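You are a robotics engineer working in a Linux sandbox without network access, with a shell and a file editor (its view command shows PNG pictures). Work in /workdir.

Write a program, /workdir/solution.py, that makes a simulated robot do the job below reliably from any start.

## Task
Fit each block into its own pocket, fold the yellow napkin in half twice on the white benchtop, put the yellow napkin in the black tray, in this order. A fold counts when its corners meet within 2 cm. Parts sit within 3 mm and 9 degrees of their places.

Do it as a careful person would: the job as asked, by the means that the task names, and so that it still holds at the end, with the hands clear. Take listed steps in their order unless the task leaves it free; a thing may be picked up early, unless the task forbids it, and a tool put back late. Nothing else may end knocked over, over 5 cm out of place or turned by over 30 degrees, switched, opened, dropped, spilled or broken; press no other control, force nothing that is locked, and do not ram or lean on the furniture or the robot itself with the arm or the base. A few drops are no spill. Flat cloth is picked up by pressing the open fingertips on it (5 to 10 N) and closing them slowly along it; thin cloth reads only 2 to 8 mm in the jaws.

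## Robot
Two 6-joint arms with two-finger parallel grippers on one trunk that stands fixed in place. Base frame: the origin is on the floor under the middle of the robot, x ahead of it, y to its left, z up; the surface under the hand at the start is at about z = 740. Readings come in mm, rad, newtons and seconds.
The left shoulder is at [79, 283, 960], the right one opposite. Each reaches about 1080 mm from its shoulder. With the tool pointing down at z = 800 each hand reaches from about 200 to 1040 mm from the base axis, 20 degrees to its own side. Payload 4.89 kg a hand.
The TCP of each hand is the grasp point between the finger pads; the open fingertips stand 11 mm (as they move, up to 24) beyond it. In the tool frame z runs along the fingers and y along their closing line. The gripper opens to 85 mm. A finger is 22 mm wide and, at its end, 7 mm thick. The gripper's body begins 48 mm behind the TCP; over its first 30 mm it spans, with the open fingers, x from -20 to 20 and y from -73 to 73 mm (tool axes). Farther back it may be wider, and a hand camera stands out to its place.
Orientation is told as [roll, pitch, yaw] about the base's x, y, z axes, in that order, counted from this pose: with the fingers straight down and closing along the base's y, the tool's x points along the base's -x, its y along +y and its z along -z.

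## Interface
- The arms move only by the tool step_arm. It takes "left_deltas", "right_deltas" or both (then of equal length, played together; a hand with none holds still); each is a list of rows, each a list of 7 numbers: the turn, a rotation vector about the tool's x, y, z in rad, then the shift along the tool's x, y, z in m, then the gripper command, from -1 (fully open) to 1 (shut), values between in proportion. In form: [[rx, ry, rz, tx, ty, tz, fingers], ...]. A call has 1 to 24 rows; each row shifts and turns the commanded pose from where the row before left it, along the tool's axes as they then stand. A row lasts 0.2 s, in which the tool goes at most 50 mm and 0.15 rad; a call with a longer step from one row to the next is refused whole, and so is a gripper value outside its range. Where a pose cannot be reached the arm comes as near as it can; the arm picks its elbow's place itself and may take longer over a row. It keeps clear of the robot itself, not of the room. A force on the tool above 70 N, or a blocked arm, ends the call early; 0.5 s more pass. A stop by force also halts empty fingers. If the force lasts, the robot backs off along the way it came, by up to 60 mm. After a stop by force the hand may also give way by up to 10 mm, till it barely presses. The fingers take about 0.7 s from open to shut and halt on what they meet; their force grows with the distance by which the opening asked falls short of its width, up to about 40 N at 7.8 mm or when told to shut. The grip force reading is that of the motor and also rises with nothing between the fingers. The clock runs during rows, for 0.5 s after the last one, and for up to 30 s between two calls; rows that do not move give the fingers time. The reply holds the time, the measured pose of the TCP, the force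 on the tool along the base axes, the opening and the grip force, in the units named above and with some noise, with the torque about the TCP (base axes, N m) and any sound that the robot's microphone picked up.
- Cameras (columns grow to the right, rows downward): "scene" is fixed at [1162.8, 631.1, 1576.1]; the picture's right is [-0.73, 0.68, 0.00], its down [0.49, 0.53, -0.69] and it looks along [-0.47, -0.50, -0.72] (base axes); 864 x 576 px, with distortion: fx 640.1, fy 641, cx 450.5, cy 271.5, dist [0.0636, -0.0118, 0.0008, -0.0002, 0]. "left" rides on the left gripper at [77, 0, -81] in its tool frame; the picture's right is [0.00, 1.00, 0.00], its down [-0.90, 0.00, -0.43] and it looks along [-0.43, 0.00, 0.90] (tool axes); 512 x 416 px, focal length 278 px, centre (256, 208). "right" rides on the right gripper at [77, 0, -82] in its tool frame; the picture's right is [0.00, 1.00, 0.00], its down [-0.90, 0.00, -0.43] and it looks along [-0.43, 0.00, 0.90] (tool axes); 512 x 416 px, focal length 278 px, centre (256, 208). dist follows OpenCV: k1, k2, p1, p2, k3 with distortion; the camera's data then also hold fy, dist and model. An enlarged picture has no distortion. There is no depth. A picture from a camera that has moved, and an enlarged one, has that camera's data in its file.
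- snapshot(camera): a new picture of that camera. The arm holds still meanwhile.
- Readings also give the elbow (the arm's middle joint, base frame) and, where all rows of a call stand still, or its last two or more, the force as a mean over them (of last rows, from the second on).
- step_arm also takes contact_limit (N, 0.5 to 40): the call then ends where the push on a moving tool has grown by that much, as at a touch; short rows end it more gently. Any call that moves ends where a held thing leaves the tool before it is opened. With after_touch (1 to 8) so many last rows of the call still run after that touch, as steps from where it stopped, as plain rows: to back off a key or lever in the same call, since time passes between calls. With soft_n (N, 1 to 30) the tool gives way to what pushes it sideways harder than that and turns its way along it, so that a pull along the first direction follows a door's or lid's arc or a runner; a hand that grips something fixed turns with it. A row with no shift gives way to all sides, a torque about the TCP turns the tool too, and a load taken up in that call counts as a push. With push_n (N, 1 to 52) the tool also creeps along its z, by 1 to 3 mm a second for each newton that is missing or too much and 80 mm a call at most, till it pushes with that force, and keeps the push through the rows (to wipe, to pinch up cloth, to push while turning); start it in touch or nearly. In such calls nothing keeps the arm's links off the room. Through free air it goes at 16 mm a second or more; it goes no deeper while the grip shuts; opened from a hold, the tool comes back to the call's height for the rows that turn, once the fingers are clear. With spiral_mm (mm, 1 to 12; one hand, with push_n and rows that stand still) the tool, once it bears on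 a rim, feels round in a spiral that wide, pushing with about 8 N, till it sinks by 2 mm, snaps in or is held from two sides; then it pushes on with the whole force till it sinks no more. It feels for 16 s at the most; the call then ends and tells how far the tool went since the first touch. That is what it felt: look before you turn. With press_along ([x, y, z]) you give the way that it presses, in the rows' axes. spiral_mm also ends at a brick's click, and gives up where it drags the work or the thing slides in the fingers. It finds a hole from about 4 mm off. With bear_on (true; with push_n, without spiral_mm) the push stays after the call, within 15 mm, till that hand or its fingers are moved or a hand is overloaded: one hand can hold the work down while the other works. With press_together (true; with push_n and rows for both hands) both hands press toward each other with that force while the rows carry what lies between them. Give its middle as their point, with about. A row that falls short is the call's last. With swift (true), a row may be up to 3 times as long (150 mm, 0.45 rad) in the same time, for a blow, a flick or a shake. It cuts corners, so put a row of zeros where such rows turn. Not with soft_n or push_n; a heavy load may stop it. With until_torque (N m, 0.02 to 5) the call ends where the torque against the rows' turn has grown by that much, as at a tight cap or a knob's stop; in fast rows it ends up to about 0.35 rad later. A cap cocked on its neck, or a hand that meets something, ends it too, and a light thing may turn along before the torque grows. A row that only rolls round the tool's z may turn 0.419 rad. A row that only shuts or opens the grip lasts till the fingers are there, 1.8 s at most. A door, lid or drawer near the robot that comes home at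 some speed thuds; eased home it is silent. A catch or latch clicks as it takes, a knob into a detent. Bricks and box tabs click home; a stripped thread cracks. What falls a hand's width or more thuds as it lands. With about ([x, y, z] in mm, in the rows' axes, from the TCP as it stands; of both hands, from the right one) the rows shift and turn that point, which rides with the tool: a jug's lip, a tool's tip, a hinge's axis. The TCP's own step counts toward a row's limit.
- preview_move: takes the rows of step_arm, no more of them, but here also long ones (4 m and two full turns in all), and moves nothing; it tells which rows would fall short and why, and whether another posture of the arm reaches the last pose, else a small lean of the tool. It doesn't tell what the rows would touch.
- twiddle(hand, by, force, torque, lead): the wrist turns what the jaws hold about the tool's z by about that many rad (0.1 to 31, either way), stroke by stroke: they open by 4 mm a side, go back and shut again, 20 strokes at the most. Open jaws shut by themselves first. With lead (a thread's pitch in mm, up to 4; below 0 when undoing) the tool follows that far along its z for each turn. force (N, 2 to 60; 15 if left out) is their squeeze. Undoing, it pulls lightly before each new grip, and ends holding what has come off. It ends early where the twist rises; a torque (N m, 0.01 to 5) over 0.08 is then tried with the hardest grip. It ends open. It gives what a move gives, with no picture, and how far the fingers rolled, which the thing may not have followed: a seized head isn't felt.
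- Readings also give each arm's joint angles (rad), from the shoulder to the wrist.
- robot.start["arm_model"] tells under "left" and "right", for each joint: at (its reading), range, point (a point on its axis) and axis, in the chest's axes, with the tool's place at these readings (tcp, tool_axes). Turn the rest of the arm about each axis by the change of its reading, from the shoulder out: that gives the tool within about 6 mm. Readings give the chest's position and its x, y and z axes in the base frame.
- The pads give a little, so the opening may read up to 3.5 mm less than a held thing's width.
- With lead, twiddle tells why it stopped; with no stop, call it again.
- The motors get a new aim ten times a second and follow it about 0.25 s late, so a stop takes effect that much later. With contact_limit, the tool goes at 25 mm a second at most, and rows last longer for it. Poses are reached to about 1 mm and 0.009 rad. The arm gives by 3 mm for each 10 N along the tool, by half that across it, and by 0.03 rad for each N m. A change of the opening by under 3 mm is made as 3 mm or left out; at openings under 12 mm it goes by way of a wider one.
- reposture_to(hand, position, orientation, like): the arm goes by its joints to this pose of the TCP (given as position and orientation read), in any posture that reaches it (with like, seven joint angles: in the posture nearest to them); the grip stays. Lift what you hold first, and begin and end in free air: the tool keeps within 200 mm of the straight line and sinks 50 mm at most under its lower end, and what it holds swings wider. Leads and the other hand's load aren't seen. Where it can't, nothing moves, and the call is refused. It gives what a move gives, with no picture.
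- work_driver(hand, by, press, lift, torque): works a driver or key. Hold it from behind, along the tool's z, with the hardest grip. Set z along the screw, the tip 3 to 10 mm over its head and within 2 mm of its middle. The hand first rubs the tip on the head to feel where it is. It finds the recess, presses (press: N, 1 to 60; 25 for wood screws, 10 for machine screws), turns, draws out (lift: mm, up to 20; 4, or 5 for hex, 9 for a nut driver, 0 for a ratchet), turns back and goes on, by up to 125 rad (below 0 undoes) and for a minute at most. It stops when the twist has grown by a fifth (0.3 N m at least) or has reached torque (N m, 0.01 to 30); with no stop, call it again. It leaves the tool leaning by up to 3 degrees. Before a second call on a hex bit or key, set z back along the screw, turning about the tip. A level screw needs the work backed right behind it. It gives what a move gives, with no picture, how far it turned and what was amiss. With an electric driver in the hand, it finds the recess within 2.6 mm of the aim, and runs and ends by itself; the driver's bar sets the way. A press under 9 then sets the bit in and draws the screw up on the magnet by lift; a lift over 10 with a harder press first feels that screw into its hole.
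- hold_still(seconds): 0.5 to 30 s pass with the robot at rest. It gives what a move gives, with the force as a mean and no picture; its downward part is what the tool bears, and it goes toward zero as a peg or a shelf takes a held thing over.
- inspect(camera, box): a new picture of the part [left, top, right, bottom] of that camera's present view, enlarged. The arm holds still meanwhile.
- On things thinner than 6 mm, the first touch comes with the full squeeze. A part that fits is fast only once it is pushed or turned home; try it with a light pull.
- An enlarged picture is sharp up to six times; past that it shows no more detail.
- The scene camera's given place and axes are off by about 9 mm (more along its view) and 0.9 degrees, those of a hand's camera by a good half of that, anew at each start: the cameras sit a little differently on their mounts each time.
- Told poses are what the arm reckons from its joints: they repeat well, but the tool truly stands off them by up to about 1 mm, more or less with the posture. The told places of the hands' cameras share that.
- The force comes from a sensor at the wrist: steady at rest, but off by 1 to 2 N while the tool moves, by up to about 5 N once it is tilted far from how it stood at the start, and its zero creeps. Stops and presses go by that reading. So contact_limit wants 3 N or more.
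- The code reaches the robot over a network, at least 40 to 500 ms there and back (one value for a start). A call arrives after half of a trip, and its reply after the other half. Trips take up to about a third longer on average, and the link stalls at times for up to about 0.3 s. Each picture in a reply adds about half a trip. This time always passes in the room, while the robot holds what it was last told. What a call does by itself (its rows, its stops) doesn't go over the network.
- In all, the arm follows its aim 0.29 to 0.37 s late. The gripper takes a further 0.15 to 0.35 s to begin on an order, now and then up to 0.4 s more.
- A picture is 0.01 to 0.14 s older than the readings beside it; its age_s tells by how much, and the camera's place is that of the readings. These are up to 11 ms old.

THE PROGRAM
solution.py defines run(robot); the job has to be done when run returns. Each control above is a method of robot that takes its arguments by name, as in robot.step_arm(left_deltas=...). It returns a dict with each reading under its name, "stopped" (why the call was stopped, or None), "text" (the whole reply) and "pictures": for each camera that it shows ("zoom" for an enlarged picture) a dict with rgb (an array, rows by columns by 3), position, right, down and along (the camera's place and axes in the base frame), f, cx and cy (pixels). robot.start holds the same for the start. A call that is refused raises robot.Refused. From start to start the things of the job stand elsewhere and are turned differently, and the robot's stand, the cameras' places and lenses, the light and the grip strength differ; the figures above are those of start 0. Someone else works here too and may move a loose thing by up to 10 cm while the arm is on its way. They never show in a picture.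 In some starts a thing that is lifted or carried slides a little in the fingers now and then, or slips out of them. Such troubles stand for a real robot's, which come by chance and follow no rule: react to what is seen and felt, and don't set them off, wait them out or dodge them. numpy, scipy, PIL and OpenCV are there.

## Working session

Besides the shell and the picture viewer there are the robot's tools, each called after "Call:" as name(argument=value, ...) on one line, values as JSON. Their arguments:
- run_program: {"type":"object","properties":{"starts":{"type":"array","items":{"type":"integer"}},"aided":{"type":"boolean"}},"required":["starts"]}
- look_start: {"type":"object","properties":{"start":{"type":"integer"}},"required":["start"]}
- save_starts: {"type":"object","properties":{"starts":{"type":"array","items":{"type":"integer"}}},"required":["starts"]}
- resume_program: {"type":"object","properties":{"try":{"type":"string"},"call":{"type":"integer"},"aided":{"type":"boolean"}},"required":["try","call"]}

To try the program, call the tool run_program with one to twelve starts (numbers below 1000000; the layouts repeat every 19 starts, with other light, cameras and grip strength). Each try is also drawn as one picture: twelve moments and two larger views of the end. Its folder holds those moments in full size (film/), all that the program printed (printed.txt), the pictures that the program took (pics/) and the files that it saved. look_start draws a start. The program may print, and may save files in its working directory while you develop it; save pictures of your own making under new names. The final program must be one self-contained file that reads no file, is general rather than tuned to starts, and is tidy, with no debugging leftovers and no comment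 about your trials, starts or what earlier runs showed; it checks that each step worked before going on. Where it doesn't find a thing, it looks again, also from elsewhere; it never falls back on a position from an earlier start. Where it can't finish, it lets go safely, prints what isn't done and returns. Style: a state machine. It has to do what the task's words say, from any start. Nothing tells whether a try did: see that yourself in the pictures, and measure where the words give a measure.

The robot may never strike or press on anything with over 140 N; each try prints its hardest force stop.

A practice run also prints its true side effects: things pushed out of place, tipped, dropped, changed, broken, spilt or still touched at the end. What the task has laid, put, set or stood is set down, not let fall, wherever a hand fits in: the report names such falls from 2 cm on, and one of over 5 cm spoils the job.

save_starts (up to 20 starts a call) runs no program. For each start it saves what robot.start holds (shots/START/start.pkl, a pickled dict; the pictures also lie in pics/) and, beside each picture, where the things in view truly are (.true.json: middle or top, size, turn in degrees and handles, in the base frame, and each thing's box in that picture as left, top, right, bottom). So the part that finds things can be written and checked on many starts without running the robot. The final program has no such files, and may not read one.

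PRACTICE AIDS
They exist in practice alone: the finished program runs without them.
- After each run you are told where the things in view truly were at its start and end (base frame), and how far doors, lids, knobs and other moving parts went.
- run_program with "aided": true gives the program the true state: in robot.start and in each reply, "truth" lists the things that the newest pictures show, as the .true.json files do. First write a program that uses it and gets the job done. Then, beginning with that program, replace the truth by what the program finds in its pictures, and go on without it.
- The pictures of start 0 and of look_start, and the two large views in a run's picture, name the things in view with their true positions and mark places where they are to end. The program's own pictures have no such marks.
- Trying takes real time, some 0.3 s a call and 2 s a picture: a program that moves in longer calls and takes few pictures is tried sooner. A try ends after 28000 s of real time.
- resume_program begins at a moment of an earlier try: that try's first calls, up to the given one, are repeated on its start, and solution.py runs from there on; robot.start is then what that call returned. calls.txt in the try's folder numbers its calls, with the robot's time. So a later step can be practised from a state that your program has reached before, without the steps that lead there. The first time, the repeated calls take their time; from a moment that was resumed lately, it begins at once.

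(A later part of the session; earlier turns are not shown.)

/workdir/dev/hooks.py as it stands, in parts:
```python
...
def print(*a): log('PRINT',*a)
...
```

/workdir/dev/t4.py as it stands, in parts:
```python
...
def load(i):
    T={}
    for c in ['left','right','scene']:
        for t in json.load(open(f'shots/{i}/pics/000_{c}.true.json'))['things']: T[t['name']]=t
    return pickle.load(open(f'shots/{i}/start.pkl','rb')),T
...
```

```bash
cd /workdir; cat src/p5_napkin_sight.py src/p6_survey.py
```

```text
# ---------------------------------------------------------------- seeing the tray and the bench

TRAY_HALF = 120.0
TRAY_HEIGHT = 30.0
TRAY_FLOOR = 4.0
TRAY_OUTLINE = quad(TRAY_HALF, TRAY_HALF, TRAY_HALF)
TRAY_POINTS = np.vstack([at_height(np.linspace(a, b, 48), z) for z in (8, 19, TRAY_HEIGHT)
                         for a, b in zip(TRAY_OUTLINE, np.roll(TRAY_OUTLINE, -1, 0))])
TRAY = namedtuple("Solid", "corners")(np.vstack([at_height(TRAY_OUTLINE, TRAY_HEIGHT), at_height(grown(TRAY_OUTLINE, -4), 0)]))


def spot_tray(picture, colours):
    """The frame at the middle of the tray's underside, from a dark square in a lighter surround; None if
    there is none in view."""
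    dark = colours.bright < 0.42 * np.percentile(colours.bright, 95)
    layer = WORKSPACE.draw(picture, np.where(dark, 1, -1), BENCH_Z + 0.7 * TRAY_HEIGHT)
    offsets = Plan((-216, -216), (217, 217), WORKSPACE.cell).places
    best = (1.4, None)
    for yaw in np.radians(np.arange(-45, 45, 3)):
        out = np.abs(offsets @ turn(yaw)[:2, :2]).max(-1) - TRAY_HALF
        inner, outer = (out <= 0) & (out > -60), (out > 0) & (out < 28)
        score = cv2.filter2D(layer, -1, inner / inner.sum() - outer / outer.sum(), borderType=cv2.BORDER_CONSTANT)
        if score.max() > best[0]:
            best = (score.max(), Frame(at_height(WORKSPACE.places.reshape(-1, 2)[score.argmax()], BENCH_Z), turn(yaw)))
    return best[1]


def track_tray(picture, colours, last, hidden=None):
    """The tray's exact frame, from where it last stood or else from a search of the picture."""
    for guess in (last, spot_tray(picture, colours)):
        if guess is not None:
            fit = fit_block(picture, TRAY, guess, on_level(8, 0.05), (12, 8, 5, 3), hidden)
            if fit.support > 0.5 and fit.error < 1.5:
                return fit.frame
    return None


def bench_front(picture, colours):
    """The x at which the white benchtop begins; None if its front edge is not in view."""
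    bright = WORKSPACE.draw(picture, colours.bright / np.percentile(colours.bright, 95))
    pale = (WORKSPACE.draw(picture, colours.bench()) > 0.5) & (bright > 0.45)
    first = pale.argmax(0)
    before = bright[np.maximum(first - 5, 0), np.arange(len(first))]
    rows = first[(first > 5) & (before > 0) & (before < 0.3)]
    votes = np.convolve(np.bincount(rows, minlength=8), np.ones(7), "same")
    if votes.max() < 75:
        return None
    return float(WORKSPACE.low[0] + WORKSPACE.cell * (np.median(rows[np.abs(rows - votes.argmax()) <= 4]) - 0.5))


# ---------------------------------------------------------------- seeing the napkin

NAPKIN_SIDE = 340.0
NAPKIN_HUE = 46.0
PLAID_PITCH = 34.0
PLAID_STRIPE = 10.0
OUTLINE_STEP = 2.5

Hem = namedtuple("Hem", "points span cornered")


def yellowness(colours):
    """Saturation in the napkin's hue; shading leaves it alone."""
    off = np.abs((colours.hue - NAPKIN_HUE + 180) % 360 - 180)
    lit = np.clip(colours.bright / np.percentile(colours.bright, 95) * (1 + 2 * colours.saturation) * 8 - 2.4, 0, 1)
    return np.float32(colours.saturation * lit * np.clip((17 + 0.9 / (colours.saturation + 0.01) - off) / 5, 0, 1))


def signed_area(polygon):
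    return float((left_of(polygon) * np.roll(polygon, -1, 0)).sum() / 2)


def resampled(loop, step):
    loop = np.vstack([loop, loop[:1]])
    run = np.r_[0, np.cumsum(length(np.diff(loop, axis=0)))]
    return np.column_stack([np.interp(np.arange(0, run[-1], step), run, c) for c in loop.T])


def stretches(flags):
    """The index ranges in which a closed chain of flags is set."""
    shift = int(np.argmin(flags))
    labels, count = ndimage.label(np.roll(flags, -shift))
    return [np.flatnonzero(labels == k + 1) + shift for k in range(count)]


def see_cloth(picture, colours, plan, excluded):
    """The napkin in a picture, or None."""
    yellow = plan.draw(picture, yellowness(colours) * ~excluded, BENCH_Z + 2)
    near = cv2.dilate(yellow, disc(4 / plan.cell))
    mask = morph(yellow > np.maximum(0.05, 0.3 * near), cv2.MORPH_CLOSE, 10 / plan.cell)
    for part in blobs(morph(mask, cv2.MORPH_OPEN, 2 / plan.cell), 6000 / plan.cell ** 2):
        if np.percentile(yellow[part], 85) > 0.3:
            return Cloth(plan, yellow, ndimage.binary_fill_holes(part), plan.draw(picture, np.ones(excluded.shape), BENCH_Z + 2) > 0.5)
    return None


class Cloth:
    """The napkin as a picture shows it from above: its outline (anticlockwise), area and free hems."""

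    def __init__(self, plan, yellow, mask, seen):
        self.plan, self.yellow, self.mask = plan, yellow, mask
        contour = max(cv2.findContours(np.uint8(mask), cv2.RETR_EXTERNAL, cv2.CHAIN_APPROX_NONE)[0], key=len)
        loop = ndimage.gaussian_filter1d(plan.place(contour[:, 0]), 1.5, axis=0, mode="wrap")
        self.outline = resampled(loop if signed_area(loop) > 0 else loop[::-1], OUTLINE_STEP)
        self.area = signed_area(self.outline)
        self.middle = (self.outline.min(0) + self.outline.max(0)) / 2
        self.whole = bool(plan.read(plan.room(seen), self.outline).min() > 4 + plan.cell)
        self.depth = plan.room(mask)
        self.hems = self.find_hems()

    def bends(self, reach):
        """The angle by which the outline turns at each point, over so many points either way."""
        before = self.outline - np.roll(self.outline, reach, 0)
        after = np.roll(self.outline, -reach, 0) - self.outline
        return np.arctan2((left_of(before) * after).sum(1), (before * after).sum(1))

    def hem_scores(self):
        """How well the plaid inside each point of the outline matches that of a hem, for the hems that
        end in a yellow band and for those that end in a pale one."""
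        reach = int(0.5 * PLAID_PITCH / OUTLINE_STEP)
        chain = np.stack([np.roll(self.outline, -k, 0) for k in range(-reach, reach + 1)], 1)
        tangent = unit(chain[:, -1] - chain[:, 0])
        depths = np.arange(4.0, 46.0, 1.5)
        along = np.linspace(-0.5, 0.5, 12, endpoint=False) * PLAID_PITCH
        grid = (chain.mean(1)[:, None, None] + depths[:, None, None] * left_of(tangent)[:, None, None]
                + along[:, None] * tangent[:, None, None])
        profile = self.plan.read(self.yellow, grid).mean(2)
        inside = self.plan.read(self.mask, grid).mean((1, 2)) > 0.93
        swing = profile.std(1) / np.maximum(profile.mean(1), 0.05)
        profile = unit(profile - profile.mean(1, keepdims=True))
        scores = []
        for stripe_at in (PLAID_PITCH - PLAID_STRIPE / 2, PLAID_STRIPE / 2):
            each = []
            for shift in (-2.5, 0, 2.5):
                off = np.abs((depths - stripe_at - shift + PLAID_PITCH / 2) % PLAID_PITCH - PLAID_PITCH / 2)
                template = np.clip((off - PLAID_STRIPE / 2) / 5, -0.5, 0.5)
                each.append(profile @ unit(template - template.mean()))
            scores.append(np.max(each, 0) * inside * np.clip(swing / 0.22, 0, 1))
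        return scores

    def find_hems(self):
        hems = []
        count = len(self.outline)
        for score in self.hem_scores():
            good = (ndimage.median_filter(score, 5, mode="wrap") > 0.75) & (np.abs(self.bends(7)) < 0.6)
            for run in stretches(good):
                if len(run) * OUTLINE_STEP >= 25:
                    (first, starts), (last, ends) = self.hem_end(run[::-1]), self.hem_end(run)
                    points = self.outline[np.arange(first, last + 1) % count]
                    hems.append(Hem(points, OUTLINE_STEP * (len(points) - 1), (starts, ends)))
        return sorted(hems, key=lambda hem: -hem.span)

    def hem_end(self, run):
        """Follows a hem on for as long as it keeps straight; tells where it ends, and whether in a corner."""
        count, way = len(self.outline), int(np.sign(run[-1] - run[0]))
        last = self.outline[run[-min(len(run), 16):] % count]
        tangent = unit(last[-1] - last[0])
        inward = way * left_of(tangent)
        end = run[-1]
        while abs(end - run[-1]) < 14 and abs((self.outline[(end + way) % count] - last.mean(0)) @ inward) < 3.5:
            end += way
        onward = unit(self.outline[(end + 14 * way) % count] - self.outline[(end + 2 * way) % count])
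        return end, bool(onward @ inward > 0.93)

    def rectangle(self):
        """The corners (anticlockwise) of the four-sided figure that runs along most of the outline."""
        corners = cv2.boxPoints(cv2.minAreaRect(np.float32(self.outline))).astype(float)
        corners = corners if signed_area(corners) > 0 else corners[::-1]
        for tolerance in (25, 10, 5):
            lines = []
            for a, b in zip(corners, np.roll(corners, -1, 0)):
                along, off = (self.outline - a) @ unit(b - a), (self.outline - a) @ left_of(unit(b - a))
                near = (np.abs(off) < tolerance) & (along > 10) & (along < length(b - a) - 10)
                if near.sum() < 10:
                    return corners
                vx, vy, x, y = cv2.fitLine(np.float32(self.outline[near]), cv2.DIST_HUBER, 0, 0.01, 0.01).ravel()
                lines.append(np.cross((x, y, 1), (x + vx, y + vy, 1)))
            meets = np.cross(np.roll(lines, 1, 0), lines)
            corners = meets[:, :2] / meets[:, 2:]
        return corners

    def misfit(self, corners):
        """How far the outline strays from a figure at the worst, and how far it keeps from its corners."""
        return max(np.abs(outside_by(corners, self.outline)).max(), length(self.outline[:, None] - corners).min(0).max() / 1.4)

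    def rim(self, point, way):
        """Where a ray from a point on the cloth leaves it."""
        ray = point + np.arange(0, 1.5 * NAPKIN_SIDE, 0.5)[:, None] * way
        return ray[(self.plan.read(self.mask, ray) > 0.5).argmin()]

    def thread(self, point, way):
        """Places on a line from rim to rim, and the length of cloth up to each, counted from the middle of a pale stripe."""
        start = self.rim(point, -way)
        run = np.arange(0, max(length(self.rim(point, way) - start), 2.0))
        places = start + run[:, None] * way
        band = np.linspace(-0.5, 0.5, 12, endpoint=False)[:, None] * PLAID_PITCH * left_of(way)
        profile = self.plan.read(self.yellow, places[:, None] + band).mean(1)
        wave = (ndimage.uniform_filter1d(profile, int(PLAID_PITCH)) - profile) * np.exp(-2j * np.pi * run / PLAID_PITCH)
        phase = np.unwrap(np.angle(ndimage.gaussian_filter1d(wave, 16, mode="constant")))
        trusted = np.clip(run, min(45, run[-1] / 2), max(run[-1] - 45, run[-1] / 2))
        return places, run + PLAID_PITCH * np.interp(trusted, run, phase) / (2 * np.pi)


class Weave:
    """Parallel lines across the napkin's top layer, with the length of cloth from the hem at their
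    start to each of their places, as the plaid tells it. Of two opposite hems one is pale. `lacks` is
    the cloth that is missing at each line's start and end; below zero, a lower layer sticks out."""

    def __init__(self, cloth, points, way, pale_first, least):
        self.places, counts = zip(*(cloth.thread(point, way) for point in points))
        readings = []
        for pale in (True, False) if pale_first is None else (pale_first,):
            lengths = [count + (0.5 if pale else -0.5) * PLAID_STRIPE for count in counts]
            lengths = [own - PLAID_PITCH * np.floor((own[0] - least) / PLAID_PITCH) for own in lengths]
            lacks = np.array([(own[0], NAPKIN_SIDE - own[-1]) for own in lengths])
            readings.append((np.abs(lacks[:, 0] - 1).sum(), pale, lengths, lacks))
        _, self.pale_first, self.lengths, self.lacks = min(readings, key=lambda reading: reading[0])

    def place(self, line, cloth_length):
        return self.places[line][np.abs(self.lengths[line] - cloth_length).argmin()]


class Sheet:
    """The napkin as a four-sided figure; side k runs anticlockwise from corner k."""

    def __init__(self, cloth):
        self.cloth = cloth
        self.corners = cloth.rectangle()
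        self.sides = np.roll(self.corners, -1, 0) - self.corners
        self.misfit = cloth.misfit(self.corners)

    def way(self, side):
        return unit(self.sides[side % 4] - self.sides[(side + 2) % 4])

    def outward(self, side):
        return -left_of(self.way(side))

    def side_facing(self, direction):
        return max(range(4), key=lambda side: self.outward(side) @ direction)

    def measures(self, along, across, tolerance, side=0):
        """Whether the figure is a rectangle of this size."""
        sides = np.roll(self.sides, -side, 0)
        square = np.abs((unit(sides) * np.roll(unit(sides), 1, 0)).sum(1)).max() < 0.12
        return square and (np.abs(length(sides).reshape(2, 2) - (along, across)) < tolerance).all()

    def weave(self, side, lines, pale_first=None, least=-8):
        """Lines that run along a side, from near it to near the opposite one."""
        first, last = (self.corners[k % 4] + self.sides[k % 4] / 2 for k in (side, side + 2))
        inset = 24 * unit(last - first)
        return Weave(self.cloth, np.linspace(first + inset, last - inset, lines), self.way(side), pale_first, least)

    def open_from(self, side):
        """The weave along a side if the napkin lies smooth from the hem at that side's start to beyond
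        its middle, and no more than a pleat's worth is missing at the far end; else None."""
        if not self.measures(NAPKIN_SIDE - 40, NAPKIN_SIDE - 6, (50, 22), side):
            return None
        along, across = self.weave(side, 5), self.weave(side - 1, 7).lacks[:5]
        smooth = np.abs(along.lacks[:, 0]).max() < 12 and np.abs(np.median(along.lacks[:, 0])) < 6
        return along if smooth and np.abs(across).max() < 12 and along.lacks[:, 1].max() < 95 else None

    def fold_ends(self, weave, cloth_length, inset):
        """Places just inside the two ends of the line across a weave that has so much cloth before it."""
        ends = [weave.place(line, cloth_length) for line in (0, -1)]
        out = unit(ends[0] - ends[1])
        return [self.cloth.rim(end, way) - inset * way for end, way in zip(ends, (out, -out))]
# ---------------------------------------------------------------- what is known of the bench

SIDEWAYS = -np.pi / 2


class Scene:
    """Where things stand, and the looking with the left hand's camera that finds it out."""

    def __init__(self, rig):
        self.rig, self.arm = rig, rig.left
        self.tints = {name: bench_tint(picture) for name, picture in rig.lens.items()}
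        self.board = self.tray = self.front = self.napkin = None
        self.loose, self.seated = {}, set()

    def blocks(self, but=None):
        frames = {**self.loose, **{shape: shape.seat(self.board) for shape in self.seated}}
        return {shape: frame for shape, frame in frames.items() if shape is not but}

    def obstacles(self, but=None):
        """Points on the hard things that stand on the bench."""
        points = [frame.carry(BLOCK_POINTS[shape]) for shape, frame in self.blocks(but).items()]
        return np.vstack([self.board.carry(BOARD_POINTS), self.tray.carry(TRAY_POINTS), *points])

    def napkin_points(self):
        return at_height(self.napkin.plan.places[::3, ::3][self.napkin.depth[::3, ::3] > 6], BENCH_Z + 22)

    def look(self, points=None):
        picture = self.rig.view(self.arm, points)
        return picture, Colours(picture, self.tints[self.arm.name])

    def look_from(self, pose, points=None):
        self.rig.travel(self.arm, self.arm.drawn_in(pose))
        return self.look(points)

    def hint(self, spot):
        picture = self.rig.overview()
        return spot(picture, Colours(picture, self.tints["scene"]))

    def search(self, thing, spot, hint, yaw=0.0):
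        """Look for a thing near a hint, then all over the bench; gives what `spot` makes of it."""
        sides = (350, 100, 550, -150) if yaw == 0 else (-50, -250, 200, 450)
        places = [(x, y) for y in sides for x in (620, 850, 420)]
        if hint is not None:
            places = [hint[:2], hint[:2] - (60, 0)] + places
        for place in places:
            found = spot(*self.look_from(self.arm.facing(at_height(place, BENCH_Z), 400, yaw)))
            if found is not None:
                return found
        raise Trouble(f"{thing} is nowhere to be seen")

    # The fixed things

    def find_board(self):
        def spot(picture, colours):
            for guess in (self.board, spot_board(picture, colours)):
                if guess is not None:
                    hiding = {shape: shape.seat(guess) for shape in self.seated}
                    fit = fit_board(picture, guess, hiding, freedoms((5, 5, 5), (0.01, 0.01, 0.06)), (6, 4, 2.5, 1.5, 1))
                    if fit.support > 0.4:
                        return Frame(at_height(fit.frame.p, BENCH_Z + BOARD_HEIGHT), turn(fit.frame.yaw))
            return None

        hint = self.board or self.hint(spot_board)
        self.board = self.search("the board", spot, hint and hint.p)

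    def calibrate(self):
        """Find how the camera truly sits on the hand, from several views of the board."""
        arm, middle = self.arm, self.board.p
        azimuth = arm.posture(tool_pose(middle)).azimuth
        poses = [arm.facing(middle + (-170, y, 0), 330, 0.0) for y in (140, -110)]
        poses += [arm.facing(middle, distance, azimuth + swing)
                  for swing, distance in ((0, 260), (1.5, 170), (0, 170), (-1.5, 170))]
        sightings = []
        for pose in poses:
            picture, _ = self.look_from(pose, self.board.carry(BOARD_CORNERS * 1.25))
            fit = fit_board(picture, self.board, {}, freedoms((8, 8, 8), (0.015, 0.015, 0.04)), (14, 9, 6, 4, 2.5, 1.5, 1))
            if fit.support > 0.45:
                sightings.append((picture, fit.matches))
        if len(sightings) < 5:
            raise Trouble("the board was not made out in enough views")
        fix, board, residue = camera_fix(sightings, self.board)
        if residue > 0.35:
            raise Trouble("the views of the board disagree")
        arm.fix, self.board = fix, board

    def find_front(self):
        hint = self.hint(bench_front)
        self.front = self.search("the bench's front edge", bench_front, hint and np.array([max(hint + 40, 380), 100]))

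    def spot_tray(self, picture, colours):
        return track_tray(picture, colours, self.tray, morph(yellowness(colours) > 0.15, cv2.MORPH_DILATE, 4))

    def find_tray(self):
        hint = self.tray or self.hint(spot_tray)
        self.tray = self.search("the tray", self.spot_tray, hint and hint.p + (0, 170, 0), SIDEWAYS)

    # The blocks

    def hiding(self, picture, shape, frame):
        """Where other blocks stand in front of one."""
        distance = length(frame.p - picture.camera.p)
        return blocks_mask(picture, {s: f for s, f in self.blocks(shape).items() if length(f.p - picture.camera.p) < distance})

    def shows_seated(self, picture, colours, shape):
        """Whether a picture shows a block down in its pocket. The pocket's floor has the block's colour too."""
        seat = shape.seat(self.board)
        hidden = self.hiding(picture, shape, seat)
        whole = picture.outline_mask(seat.carry(shape.corners))
        proud = whole & ~hidden & ~picture.hand & ~picture.outline_mask(self.board.carry(at_height(grown(shape.rim, 1.5), 0)))
        if proud.sum() <= 0.2 * whole.sum() or colours.of_block(shape, 36 * picture.scale_at(seat.p), 1)[proud].mean() < 0.35:
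            return False
        fit = fit_block(picture, shape, seat, freedoms((1, 1, 4), (0.03, 0.03, 0.05)), (4, 2, 1), hidden, inner=True)
        return fit.support > 0.42 and length(fit.frame.p - seat.p) < 3.0 and fit.frame.lean < 0.09

    def check_pockets(self):
        """Look at the board from two sides to see which blocks sit in their pockets."""
        self.find_board()
        azimuth = self.arm.posture(tool_pose(self.board.p)).azimuth
        found = set()
        for swing in (0.0, 1.2, -1.2):
            pose = self.arm.facing(self.board.p, 210, azimuth + swing)
            picture, colours = self.look_from(pose, self.board.carry(prism(BOARD_OUTLINE * 1.1, -BOARD_HEIGHT, 30)))
            fit = fit_board(picture, self.board, self.blocks())
            if fit.support > 0.4:
                self.board = fit.frame
            found |= {shape for shape in SHAPES if shape not in found and self.shows_seated(picture, colours, shape)}
            if swing and found >= self.seated or len(found) == len(SHAPES):
                break
        self.seated = found
        self.loose = {shape: frame for shape, frame in self.loose.items() if shape not in found}

    def find_blocks(self):
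        """Find the blocks whose places are not known, looking from as many places as it takes."""
        wanted = [shape for shape in SHAPES if shape not in self.blocks()]
        near = [(self.front + x, y) for x in (70, 250) for y in (390, 130)]
        wider = [(self.front + x, y) for y in (600, -120, 260) for x in (40, 220, 400)]
        best = {}
        for count, place in enumerate(near + [self.board.p[:2] - (70, 0)] + wider):
            enough = 0.75 if count < 5 else 0.55
            wanted = [shape for shape in wanted if shape not in best or best[shape].support < enough]
            if not wanted:
                break
            picture, colours = self.look_from(self.arm.facing(at_height(place, BENCH_Z), 270, 0.0))
            middle = picture.on_level(picture.size * (0.5, 0.4), BENCH_Z)
            for shape in wanted:
                fit = find_block(picture, colours, shape, self.board, middle, 380, self.blocks())
                if fit and (shape not in best or fit.support > best[shape].support):
                    best[shape] = fit
        self.loose.update({shape: fit.frame for shape, fit in best.items()})

    def track(self, shape, least):
        """Look closely at a loose block; gives its frame, or None if it is no longer where it was."""
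        frame = self.loose[shape]
        picture, colours = self.look(frame.carry(shape.corners * 1.8))
        hidden = self.hiding(picture, shape, frame)
        fit = fit_block(picture, shape, frame, on_level(3, 0.1 * (shape.ways < 8)), (4, 2, 1), hidden)
        return fit.frame if fit.support * colour_share(picture, colours, shape, fit.frame, hidden) > least else None

    def refind(self, shape):
        """Look for a block round the place where it was; it counts as lost if it isn't there."""
        last = self.loose.pop(shape)
        pose = self.arm.facing(at_height(last.p, BENCH_Z) - (30, 0, 0), 210, 0.0)
        fit = find_block(*self.look_from(pose), shape, self.board, last.p, 170, self.blocks())
        if fit and fit.support > 0.55:
            self.loose[shape] = fit.frame

    # The napkin

    def spot_napkin(self, picture, colours, plan=WORKSPACE):
        excluded = blocks_mask(picture, self.blocks()) | picture.outline_mask(self.board.carry(BOARD_CORNERS * 1.02))
        return see_cloth(picture, colours, plan, excluded)

    def find_napkin(self, hint=None):
        """See the whole napkin from above, and the tray too if it shows."""
        def spot(picture, colours):
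            self.tray = self.spot_tray(picture, colours) or self.tray
            return self.spot_napkin(picture, colours)

        if hint is None:
            hint = getattr(self.napkin or self.hint(self.spot_napkin), "middle", None)
        rough = self.search("the napkin", spot, hint, SIDEWAYS)
        for distance, yaw, ahead in ((430, SIDEWAYS, 50), (500, SIDEWAYS, 90), (470, 0.0, 70), (520, -0.8, 70), (None, 0, 0)):
            if rough.whole:
                box = prism(rough.outline + 30 * unit(rough.outline - rough.middle), BENCH_Z, BENCH_Z + 30)
                reach = np.ptp(rough.outline, axis=0) / 2 + 40
                cloth = self.spot_napkin(*self.look(box), Plan(rough.middle - reach, rough.middle + reach, 1.25))
                if cloth and cloth.whole:
                    self.napkin = cloth
                    return cloth
            if distance:
                target = at_height(rough.middle - ahead * towards(yaw), BENCH_Z)
                rough = spot(*self.look_from(self.arm.facing(target, distance, yaw))) or rough
        raise Trouble("part of the napkin stays hidden")
```

```bash
cd /workdir; cat src/p7_blocks.py; cat dev/hooks.py dev/tail.py dev/smoke.py mk.sh dev/L.sh
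```

```text
# ---------------------------------------------------------------- handling the blocks

CARRY_Z = BENCH_Z + 62 + BLOCK_HEIGHT / 2


class BlockHand:
    """The left hand at work on the blocks. `hold` is the tool's frame in that of the block it holds."""

    def __init__(self, rig, scene):
        self.rig, self.scene, self.arm = rig, scene, rig.left
        self.shape = self.grip = self.hold = None
        self.for_pocket = False

    def seats(self, shape):
        return [shape.seat(self.scene.board, way) for way in range(shape.ways)]

    def grip_for(self, shape, holds, frame, goals):
        """A grip that keeps off the napkin as well, if there is one."""
        hard = self.scene.obstacles(shape)
        return (choose_grip(self.arm, holds, frame, goals, np.vstack([hard, self.scene.napkin_points()]), hard)
                or choose_grip(self.arm, holds, frame, goals, hard, hard))

    def free_places(self, shape, near):
        """Places on the bench with room all round, the handiest first."""
        front = self.scene.front
        places = Plan((max(front + 70, 400), 20), (max(front + 260, 620), self.scene.board.p[1] + 200), 20.0).places.reshape(-1, 2)
        taken = np.vstack([self.scene.obstacles(shape)[::3], self.scene.napkin_points()[::5]])[:, :2]
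        room = length(places[:, None] - taken).min(1)
        order = np.argsort(0.1 * length(places - near[:2]) - np.minimum(room, 110))
        chosen = []
        for place in places[order[room[order] > 45]]:
            if all(length(place - other) > 90 for other in chosen):
                chosen.append(place)
        return chosen[:4]

    def staging_grip(self, shape, frame):
        """A grip with which a block can be stood somewhere from where it can go to its pocket."""
        standing = frame.lean < 0.5
        holds = upright_holds(shape) if standing else raising_holds(shape, frame)
        for place in self.free_places(shape, frame.p):
            stages = [Frame(at_height(place, BENCH_Z + BLOCK_HEIGHT / 2), turn(yaw)) for yaw in np.radians(np.arange(0, 360, 30))]
            onward = [(self.grip_for(shape, upright_holds(shape), stage, self.seats(shape)), stage) for stage in stages]
            good = [stage for grip, stage in onward if grip]
            grip = good and self.grip_for(shape, holds, frame, good)
            if grip or not standing and (grip := self.grip_for(shape, holds, frame, stages)):
                return grip
        return None

    def plan(self):
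        """Choose the next block and its grip. Far pockets come first, while the hand can still lean over the near ones."""
        scene = self.scene
        for shape in sorted(scene.loose, key=lambda s: -length(s.seat(scene.board).p - self.arm.base)):
            frame = scene.loose[shape]
            grip = frame.lean < 0.5 and self.grip_for(shape, upright_holds(shape), frame, self.seats(shape))
            self.for_pocket = bool(grip)
            grip = grip or self.staging_grip(shape, frame)
            if grip:
                self.shape, self.grip = shape, grip
                return
        raise Trouble("no block can be gripped")

    def take(self):
        """Grip the chosen block and lift it; False if it has been moved in the meantime."""
        rig, scene, arm, shape, grip = self.rig, self.scene, self.arm, self.shape, self.grip
        arm.order = grip.opening
        rig.travel(arm, (scene.loose[shape] @ grip.hold).backed(LOOK_BACK))
        seen = scene.track(shape, 0.55)
        if seen is None:
            return False
        scene.loose[shape] = seen
        pick = seen @ grip.hold
        rig.go({arm: [pick.backed(32)]})
        touched = rig.move({arm: [pick]}, step=5, contact_limit=5)
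        again = None if touched else scene.track(shape, 0.3)
        if again is None or length(again.p - seen.p) > 3:
            rig.go({arm: [arm.pose.backed(45)]}, step=20)
            return False
        rig.set_fingers({arm: 0})
        self.hold = self.squared(seen.inverse() @ arm.pose)
        del scene.loose[shape]
        self.check_width()
        rig.go({arm: [arm.pose.raised(max(30.0, CARRY_Z - seen.p[2]))]}, step=(20,), rest=1)
        self.check_hold(*scene.look(self.held().carry(shape.corners * 1.5)))
        return True

    def squared(self, hold):
        """A measured hold, after the closing jaws have centred the block and squared it up."""
        planned = self.grip.hold
        line = planned.R[:, 1]
        return Frame(hold.p - line * ((hold.p - planned.p) @ line), planned.R)

    def held(self):
        return self.arm.pose @ self.hold.inverse()

    def check_width(self):
        if not -5.0 < self.arm.opening - self.grip.width < 3.0:
            raise Trouble(f"the jaws read {self.arm.opening:.0f} mm on the {self.shape.name} block")

    def check_hold(self, picture, colours):
        """See whether the block has slid in the fingers, and correct the hold if so."""
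        self.check_width()
        expected = self.held()
        axes = picture.tool.R
        near = fit_block(picture, self.shape, expected, freedoms((3, 0.5, 3), (0.01, 0.08, 0.02), axes), (4, 2, 1, 0.8), inner=True)
        far = fit_block(picture, self.shape, expected, freedoms((8, 0.5, 8), (0.01, 0.25, 0.05), axes), (12, 8, 5, 3, 1.5, 0.8), inner=True)
        fit = far if far.support > near.support + 0.1 else near
        slid = length(fit.frame.p - expected.p) > 2.0 or length(rotvec_of(fit.frame.R @ expected.R.T)) > 0.07
        if slid and fit.support > 0.55:
            self.hold = fit.frame.inverse() @ self.arm.pose

    def bring_over(self, goal):
        """Carry the block over everything to above a goal."""
        arm = self.arm
        above = (goal @ self.hold).raised(CARRY_Z - goal.p[2])
        self.rig.go({arm: self.rig.crossing(arm, above, above.p[2])}, step=40, rest=1)
        self.check_width()

    def fit(self):
        """Put the held block into its pocket and let go; False if it will not go in."""
        rig, scene, arm, shape = self.rig, self.scene, self.arm, self.shape
        in_board = scene.board.inverse() @ self.grip.goal
        for _ in range(3):
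            self.bring_over(scene.board @ in_board)
            picture, colours = scene.look(np.vstack([scene.board.carry(BOARD_CORNERS), self.held().carry(shape.corners)]))
            self.check_hold(picture, colours)
            fit = fit_board(picture, scene.board, {**scene.blocks(), shape: self.held()})
            if fit.support < 0.35:
                scene.find_board()
                continue
            scene.board = fit.frame
            place = scene.board @ in_board @ self.hold
            if not arm.reaches(place, margin=0) or hand_room(place, self.grip.width + 7, scene.obstacles()) < -1:
                return False
            rig.go({arm: [place.raised(POCKET_DEPTH + 22), place.raised(POCKET_DEPTH + 10)]}, step=12)
            rig.move({arm: [place.raised(-6)]}, step=2.5, contact_limit=4)
            if arm.pose.p[2] - place.p[2] > 4:
                rig.play({arm: [arm.still()] * 3}, push_n=10, spiral_mm=3, press_along=[float(v) for v in -arm.pose.R[2]])
            self.check_width()
            if arm.pose.p[2] - place.p[2] <= 4:
                self.release()
                return True
        return False

    def set_down(self, goal):
        """Stand the held block on the bench."""
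        arm, shape = self.arm, self.shape
        self.bring_over(goal)
        self.check_hold(*self.scene.look(self.held().carry(shape.corners * 1.5)))
        place = goal @ self.hold
        self.rig.go({arm: [place.raised(16)]}, step=20)
        self.rig.move({arm: [place.raised(-10)]}, step=4, contact_limit=4)
        self.scene.loose[shape] = goal
        self.release()

    def set_aside(self):
        """Put whatever the hand holds down on a free place, turned as it is."""
        held = self.held()
        low = held.carry(self.shape.corners)[:, 2].min()
        for place in self.free_places(self.shape, held.p) + [held.p]:
            pose = self.arm.pose.shifted(at_height(place[:2] - held.p[:2], BENCH_Z - low))
            if self.arm.reaches(pose, margin=0):
                self.rig.move({self.arm: self.rig.crossing(self.arm, pose.raised(25), pose.p[2] + 62)}, step=35)
                self.rig.move({self.arm: [pose.raised(-15)]}, step=5, contact_limit=4)
                break
        self.release()

    def release(self):
        arm = self.arm
        self.hold = None
        self.rig.set_fingers({arm: min(FULL_OPENING, max(arm.opening, self.grip.width) + 7)})
        self.rig.go({arm: [arm.pose.raised(25), arm.pose.raised(65)]}, step=(12, 25), rest=1)

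    def check_seated(self):
        """Look whether the block that was just let go sits in its pocket."""
        seat = self.shape.seat(self.scene.board)
        if self.scene.shows_seated(*self.scene.look(seat.carry(self.shape.corners * 2.2)), self.shape):
            self.scene.seated.add(self.shape)
        return self.shape in self.scene.seated
# ---- dev hooks
import builtins as _b, traceback as _tbk, pickle as _pk, time as _time, os as _os
_LOG=open('log.txt','w'); _T0=_time.time(); _N=[0]; _TRUTH={}; _NOW=[0.0]
def log(*a):
    _b.print('[%d %.0fs/%.0f]'%(_N[0],_NOW[0],_time.time()-_T0),*[np.round(x,2).tolist() if isinstance(x,(np.ndarray,float,np.floating)) else x for x in a],file=_LOG,flush=True)
def _note(r):
    for t in r.get('truth',[]) or []: _TRUTH[t['name']]=t
_call=Rig.call
def _logged(self,control,**kw):
    _N[0]+=1
    r=_call(self,control,**kw); _note(r); _NOW[0]=r.get('t') or _NOW[0]
    if control not in('snapshot','inspect'):
        arms=[a for a in self.arms if a.name+'_deltas' in kw]
        extra=[l for l in r['text'].split('\n') if not l.startswith(('t:','left_','right_','chest','left joints','right joints'))]
        log(' ',control,max([len(v) for k,v in kw.items() if k.endswith('deltas')]+[0]),{k:v for k,v in kw.items() if not k.endswith('deltas')} or '',
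            *['%s p%s a%s f%s t%.2f w%.1f'%(a.name[0],a.pose.p.tolist(),tool_angles(a.pose).round(3).tolist(),a.force.round(1).tolist(),a.torque[0],a.opening) for a in arms],*[e[:200] for e in extra])
    else:
        name=list(r['pictures'])[0]; d=dict(r['pictures'][name]); 
        d['rgb']=cv2.imencode('.png',d['rgb'])[1]
        _os.makedirs('k',exist_ok=True)
        _pk.dump(dict(data=d,camera=kw['camera'],truth=r.get('truth'),reply={k:v for k,v in self.reply.items() if k not in('pictures','text','truth')},
                      fix={a.name:(a.fix.p,a.fix.R) for a in self.arms},mount={a.name:(a.mount.p,a.mount.R) for a in self.arms},tag=_TAG[0],tint=_SC[0].tints.get(kw['camera']) if _SC[0] else None),open('k/%03d.pkl'%_N[0],'wb'))
        log('  pic',kw['camera'],_TAG[0])
    return r
_TAG=['']
Rig.call=_logged
_init=Rig.__init__
def _init2(self,robot):
    _init(self,robot); _note(robot.start); log('begin',_time.strftime('%H:%M:%S'))
Rig.__init__=_init2
def print(*a): log('PRINT',*a)
def _tb(sh):
    t=_TRUTH.get(sh.name+' block')
    if not t: return None
    R=turn(np.radians(t['yaw'])); c=(sh.section.max(0)+sh.section.min(0))/2
    return Frame(np.array(t['centre'])-R@at_height(c,0),R)
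_SC=[None]
def _wrapstate(name):
    f=getattr(Job,name)
    def g(self):
        _SC[0]=self.scene; _TAG[0]=name; h=self.block_hand
        log('STATE',name,h.shape.name if h.shape and 'block' in name else '')
        r=f(self)
        if name=='choose_block' and r is State.TAKE_BLOCK: log('GRIP',h.shape.name,'pocket' if h.for_pocket else 'STAGE','w',h.grip.width,'cost',h.grip.cost,np.degrees(tool_angles(h.grip.hold)).round())
        if name=='find_blocks': log('FOUND',len(self.scene.seated),{s.name[:4]:(round(float(length(f.p-_tb(s).p)),1) if _tb(s) else '?') for s,f in self.scene.loose.items()})
        return r
    setattr(Job,name,g)
for _s in State:
    if hasattr(Job,_s.name.lower()): _wrapstate(_s.name.lower())
_ch=BlockHand.check_hold
def _ch2(self,p,c):
    e=self.held(); old=self.hold; _ch(self,p,c); t=_tb(self.shape)
    log('HOLD',self.shape.name,'CHANGED' if self.hold is not old else 'kept','now-exp',self.held().p-e.p,np.degrees(rotvec_of(self.held().R@e.R.T)).round(),'true-exp',(t.p-e.p) if t else '',_TRUTH.get(self.shape.name+' block',{}).get('tilt'))
BlockHand.check_hold=_ch2
_tr=Scene.track
def _tr2(self,shape,least):
    f=self.loose[shape]; r=_tr(self,shape,least); t=_tb(shape)
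    log('TRACK',shape.name,least,'LOST' if r is None else 'ok','true-last',(t.p-f.p) if t else '', 'true-seen',(t.p-r.p) if t and r else ''); return r
Scene.track=_tr2
def nap(): return _TRUTH['yellow napkin']
def own(): return np.array(nap()['own_corners'])
def lognap(tag):
    n=nap(); O=own(); log('NAP',tag,np.int32(O).tolist(),'open',n['lies_open'],'top',n['top_z'])
def gaps(tag):
    O=own(); D=length(O[:,None]-O); log('GAPS',tag,np.int32(D[np.triu_indices(4,1)]).tolist(),'MAX %.0f'%D.max())
_sn=Job.see_napkin
def _sn2(self):
    s=_sn(self); c=s.cloth; aided='yellow napkin' in _TRUTH
    if aided: lognap(_TAG[0])
    log('CLOTH area',c.area/340**2,'sides',np.int32(length(s.sides)),'misfit %.0f'%s.misfit,'hems',[(int(h.span),sum(h.cornered)) for h in c.hems[:4]])
    try:
        if c.area>0.7*340**2: log('LACKS',[np.int32(np.round(s.weave(k,5).lacks[:,0])).tolist() for k in range(4)],[bool(s.open_from(k)) for k in range(4)])
        if _TAG[0]=='check_half':
            k=s.side_facing((-1,0)); log('LEDGES',self.pale_on_top,np.int32(np.round(s.weave(k+1,5,self.pale_on_top,-24).lacks.T*[[-1],[1]])).tolist(),'along',np.int32(np.round(s.weave(k,4,least=-14).lacks.T)).tolist())
    except Exception as e: log('ERR',repr(e))
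    if _TAG[0].startswith('check'):
        if aided: gaps(_TAG[0])
        O=own()[:,:2] if aided else s.corners
        if _TAG[0]=='check_half': O=s.corners
        t=_TAG[0]; _TAG[0]='s_'+t; self.rig.overview(prism(np.vstack([s.corners+25,s.corners-25]),740,770)); _TAG[0]=t
    return s
Job.see_napkin=_sn2
def glance(H,tag):
    t=_TAG[0]; _TAG[0]=tag; P=np.array([tip_of(a)[:2] for a in H.holds]); z=max(tip_of(a)[2] for a in H.holds)
    H.rig.overview(prism(np.vstack([P+90,P-90]),740,z+20)); _TAG[0]=t
    if 'yellow napkin' in _TRUTH: lognap(tag)
_pi=NapkinHands.pinch
def _pi2(self,g,*f):
    log('PINCH line %.2f cost %.2f'%(g.line-ACROSS,g.cost),*[(a.name[0],g.places[a].round().tolist(),np.round(h,2).tolist(),'corner at %.0f'%length(own()[:,:2]-g.places[a]).min() if 'yellow napkin' in _TRUTH else '') for a,h in g.holds.items()])
    try: _pi(self,g,*f)
    finally: log('PINCHED',[a.opening for a in g.holds])
    if g.opening>=FOLD_OPENING:
        t=_TAG[0]; _TAG[0]='p_'+t
        for a in g.holds:
            p=tip_of(a); y=a.pose.R[:,1]; self.rig.view(a,np.array([p+70*y,p-70*y,p+UP*30,p-UP*20]))
        _TAG[0]=t
NapkinHands.pinch=_pi2
_ga=NapkinHands.gather
def _ga2(self,arm,*a):
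    try: _ga(self,arm,*a)
    finally: log('GATHERED',arm.opening)
    t=_TAG[0]; _TAG[0]='p_'+t; p=tip_of(arm); y=arm.pose.R[:,1]; self.rig.view(arm,np.array([p+50*y,p-50*y,p+UP*30,p-UP*20])); _TAG[0]=t
NapkinHands.gather=_ga2
_ha=NapkinHands.hang
def _ha2(self,here,start):
    _ha(self,here,start)
    if _TAG[0]!='spread': glance(self,'h_'+_TAG[0])
NapkinHands.hang=_ha2
_dt=NapkinHands.draw_taut
def _dt2(self,s):
    r=_dt(self,s); log('TAUT',r); return r
NapkinHands.draw_taut=_dt2
_run=run
def run(robot):
    try: _run(robot)
    except Exception as e:
        log('CRASH',_tbk.format_exc()); _b.print('CRASH',repr(e)[:80])
# crude offline smoke test: kinematic robot that always returns the start pictures
import pickle,runpy,os,numpy as np,tempfile
from scipy.spatial.transform import Rotation as Ro
S=pickle.load(open('/workdir/shots/3/start.pkl','rb')); os.chdir(tempfile.mkdtemp())
import json; TR=json.load(open('/workdir/shots/3/pics/000_scene.true.json'))['things']
class Stop(BaseException): pass
class Robot:
    class Refused(Exception): pass
    start=S; n=0
    def __init__(s): s.r={k:v for k,v in S.items() if k!='pictures'}; s.r.update(stopped=None,text='')
    def tick(s):
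        s.n+=1
        if s.n>12: raise Stop
    def step_arm(s,**kw):
        s.tick()
        for a in('left','right'):
            D=np.diag([-1.,1,-1]); R=Ro.from_euler('xyz',s.r[a+'_orientation']).as_matrix()@D; p=np.array(s.r[a+'_position'],float)
            for row in kw.get(a+'_deltas',[]): p=p+R@np.array(row[3:6])*1000; R=R@Ro.from_rotvec(row[:3]).as_matrix()
            s.r[a+'_position']=p.tolist(); s.r[a+'_orientation']=Ro.from_matrix(R@D).as_euler('xyz').tolist()
        return dict(s.r)
    def hold_still(s,seconds): return dict(s.r)
    def snapshot(s,camera): s.tick(); return dict(pictures={camera:S['pictures'][camera]},text='',stopped=None,truth=TR)
    def inspect(s,camera,box): s.tick(); return dict(pictures={'zoom':S['pictures'][camera]},text='',stopped=None,truth=TR)
G=runpy.run_path("/workdir/solution.py")
try: G["run"](Robot())
except Stop: print('smoke ok')
if os.path.exists('log.txt') and 'CRASH' in open('log.txt').read(): print(open('log.txt').read()[-500:])
#!/bin/bash
cd /workdir; cat src/p*.py dev/hooks.py "$@" dev/tail.py > solution.py; python3 -m py_compile solution.py && python3 dev/smoke.py
#!/bin/bash
/workdir/dev/lg.sh $1 'STATE (sp|sm|fo|st|ma)|NAP [lc]|LACKS|LEDGES|GAPS|PINCHED|TAUT|PRINT|CRASH|GATH' 190 | sed -E 's/^\[([0-9]+) [^]]*\]/\1/; s/, /,/g; s/look_at_napkin //'
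```

```bash
cd /workdir; dev/L.sh 35; python3 - <<'E'
import pickle,glob
fs=sorted(glob.glob('runs/035_start15/**/k/*.pkl',recursive=True))
print(len(fs),fs[-1])
for f in fs[-1:]:
    d=pickle.load(open(f,'rb'))
    for t in d['truth']:
        if 'napkin' in t['name'] or 'tray' in t['name']: print(t)
E
cat dev/resume.py dev/x8.py dev/x3.py dev/pv.py
```

```text
== start15
6 NAP check_half [[608,-48,741],[610,-52,756],[618,-387,753],[611,-379,747]] open 0.5 top 757.0
6 LEDGES False [[-2,1,-1,-2,-1],[172,173,176,174,169]] along [[-4,-6,-4,1],[2,3,0,3]]
6 GAPS check_half [15,339,331,335,327,12] MAX 339
7 STATE fold_twice 
15 PINCHED [3.7,4.1]
28 NAP check_quarter [[603,-154,742],[620,-142,741],[614,-140,755],[615,-138,747]] open 0.27 top 756.0
28 GAPS check_quarter [20,22,20,15,8,8] MAX 22
29 STATE stow 
36 NAP check_quarter [[603,-154,742],[620,-142,741],[614,-140,755],[615,-138,747]] open 0.27 top 756.0
36 GAPS check_quarter [20,22,20,15,8,8] MAX 22
37 STATE stow 
41 GATHERED 4.1
53 NAP check_tray [[717,-380,746],[732,-375,745],[733,-375,760],[724,-373,751]] open 0.27 top 766.0
53 GAPS check_tray [15,21,11,15,10,12] MAX 22
54 PRINT DONE 9
18 runs/035_start15/k/054.pkl
{'name': 'yellow napkin', 'centre': [786.0, -469.0, 747.0], 'corners': [[693.0, -539.0, 745.0], [841.0, -567.0, 760.0], [887.0, -414.0, 758.0], [724.0, -373.0, 751.0]], 'top_z': 766.0, 'own_corners': [[717.0, -380.0, 746.0], [732.0, -375.0, 745.0], [733.0, -375.0, 760.0], [724.0, -373.0, 751.0]], 'lies_open': 0.27}
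{'name': 'kit tray', 'top': [771.0, -486.0, 744.0], 'size': [234.0, 234.0], 'yaw': -90.0}
{'name': 'black tray', 'centre': [771.0, -486.0, 755.0], 'size': [240.0, 240.0, 30.0], 'yaw': -90.0, 'tilt': 0, 'foot_top_z': [740.0, 770.0]}
_D={'model': {'left': {'at': [0.05637, 0.22811, 0.0, 1.54165, 1.77064, 1.57045, 0.0562], 'range': [[-2.96706, 2.96706], [-1.65806, 1.95477], [0.0, 0.0], [0.03491, 2.86234], [-1.15192, 4.76475], [-2.96706, 2.96706], [-3.05433, 3.05433]], 'point': [[60.0, 420.0, 0.0], [52.2, 282.2, 0.0], [52.2, 282.2, 0.0], [155.5, 407.6, 414.0], [539.2, 386.0, 336.5], [532.1, 259.2, 336.5], [632.0, 253.5, 236.6]], 'axis': [[0.0, 0.0, -1.0], [0.0563, 0.9984, 0.0], [0.0, 0.0, 0.0], [0.0563, 0.9984, 0.0], [-0.0563, -0.9984, 0.0], [0.9984, -0.0563, 0.0009], [-0.0008, 0.0003, 1.0]], 'slides': [False, False, False, False, False, False, False], 'tcp': [632.1, 253.5, 94.6], 'tool_axes': [[-1.0, 0.0001, -0.0008], [0.0001, 1.0, -0.0003], [0.0008, -0.0003, -1.0]]}, 'right': {'at': [-0.09495, 0.24051, 0.0, 1.71391, 1.95512, 1.57097, -0.09477], 'range': [[-2.96706, 2.96706], [-1.65806, 1.95477], [0.0, 0.0], [0.03491, 2.86234], [-1.15192, 4.76475], [-2.96706, 2.96706], [-3.05433, 3.05433]], 'point': [[60.0, -420.0, 0.0], [73.1, -282.6, 0.0], [73.1, -282.6, 0.0], [161.4, -422.6, 412.8], [523.3, -457.1, 266.0], [535.3, -330.7, 266.0], [635.0, -340.2, 166.1]], 'axis': [[0.0, 0.0, 1.0], [0.0948, 0.9955, 0.0], [0.0, 0.0, 0.0], [0.0948, 0.9955, 0.0], [-0.0948, -0.9955, 0.0], [-0.9955, 0.0948, -0.0006], [0.0006, -0.0002, -1.0]], 'slides': [False, False, False, False, False, False, False], 'tcp': [635.0, -340.2, 24.1], 'tool_axes': [[-1.0, 0.0001, -0.0006], [0.0001, 1.0, -0.0002], [0.0006, -0.0002, -1.0]]}}, 'chest': [0.1, 0.1, 960.1], 'fix': [[-3.3265528304944127, -0.7284228611250457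, -0.35675427953181627], [[0.999994875993356, 0.00038769098928279105, 0.0031776851211895276], [-0.0003715248396605019, 0.9999869951134364, -0.0050864106493441735], [-0.0031796157513315363, 0.0050852039975870685, 0.9999820152102621]]], 'tints': {'scene': [1.0186335403726707, 1.0272108843537415, 0.9540000000000001], 'left': [1.0870445344129556, 1.008298755186722, 0.9054054054054054]}, 'board': [955.0, 77.0, 40.0], 'tray': [770.0, -521.0]}
def resumed(robot):
    _pk.dump(_D,open('shim.pkl','wb'))
    class P:
        Refused=robot.Refused
        def __getattr__(s,n): return getattr(robot,n)
    p=P(); r=dict(robot.hold_still(seconds=0.5)); pics={}
    for c in ('left','right','scene'):
        q=robot.snapshot(camera=c); pics[c]=q['pictures'][c]; _note(q)
    r.update(arm_model=_D['model'],pictures=pics); r['chest position']=_D['chest']; p.start=r
    job=Job(p); S=job.scene; job.rig.left.fix=Frame(*_D['fix']); S.tints.update({k:np.array(v) for k,v in _D['tints'].items()})
    S.board=Frame([*_D['board'][:2],760],turn(np.radians(_D['board'][2]))); S.tray=Frame([*_D['tray'],740]); S.front=_D['tray'][0]-197; S.seated=set(SHAPES)
    _SC[0]=S; return job
def run(robot):
    resumed(robot).run(State.LOOK_AT_NAPKIN)
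def run(robot):
    job=resumed(robot); job.tray_shift=-36; job.pale_on_top=False; job.visits[State.FOLD_ONCE]=1; job.napkin_hint=np.array([690,-215.]); job.run(State.CHECK_HALF)
_la=Job.look_at_napkin
def _la2(self):
    r=_la(self)
    return State.SPREAD if r is State.FOLD_ONCE and not self.visits[State.SPREAD] else r
Job.look_at_napkin=_la2
_sp=Job.spread
Job.spread=lambda self: State.GIVE_UP if self.visits[State.FOLD_ONCE] else _sp(self)
# pv.py cols w run_start[,..] [tags]: plan views of the napkin with hems, true corners and the pinch places chosen next
exec(open('dev/common.py').read())
import re,ast
cols,w=int(sys.argv[1]),int(sys.argv[2]); ims=[]
for r in sys.argv[3].split(','):
    a,b=r.split('_'); d=f'runs/{int(a):03d}_start{b}'; L=open(d+'/log.txt').read().split('\n')
    nums=[int(l[1:].split()[0]) for l in L if ' CLOTH ' in l]
    for n in nums:
        if len(sys.argv)>4 and str(n) not in sys.argv[4].split(','): continue
        p,k=kpic(f'{d}/k/{n:03d}.pkl'); C=Colours(p,k['tint'])
        c0=see_cloth(p,C,WORKSPACE,np.zeros(p.hand.shape,bool))
        if c0 is None: continue
        plan=Plan(c0.middle-215,c0.middle+215,1.25); c=see_cloth(p,C,plan,np.zeros(p.hand.shape,bool))
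        im=np.ascontiguousarray(np.dstack([plan.draw(p,np.float32(p.rgb[...,i]),742) for i in range(3)])); im=np.uint8(np.clip(im*230/max(40,np.percentile(im,99)),0,255))
        px=lambda q: tuple(int(v) for v in (np.array(q[:2])-plan.low)[::-1]/plan.cell)
        for h in c.hems: cv2.polylines(im,[np.int32([px(q) for q in h.points])],False,(0,160,255),2)
        for q in k['T'].get('yellow napkin',{}).get('own_corners',[]): cv2.circle(im,px(q),3,(255,0,0),-1)
        for l in L:
            if l.startswith(f'[{n} ') and 'PINCH line' in l:
                for m in re.finditer(r"\('([lr])', (\[[^\]]*\])",l): cv2.circle(im,px(ast.literal_eval(m[2])),9,(0,0,255) if m[1]=='l' else (255,0,255),2)
        im=np.ascontiguousarray(im[::-1,::-1]); st=[l.split()[3] for l in L if l.startswith(f'[{n} ') and 'STATE' in l]
        text(im,f'{b} {n} {" ".join(st)}'); ims.append(im)
sheet(ims,cols,w=w)
```

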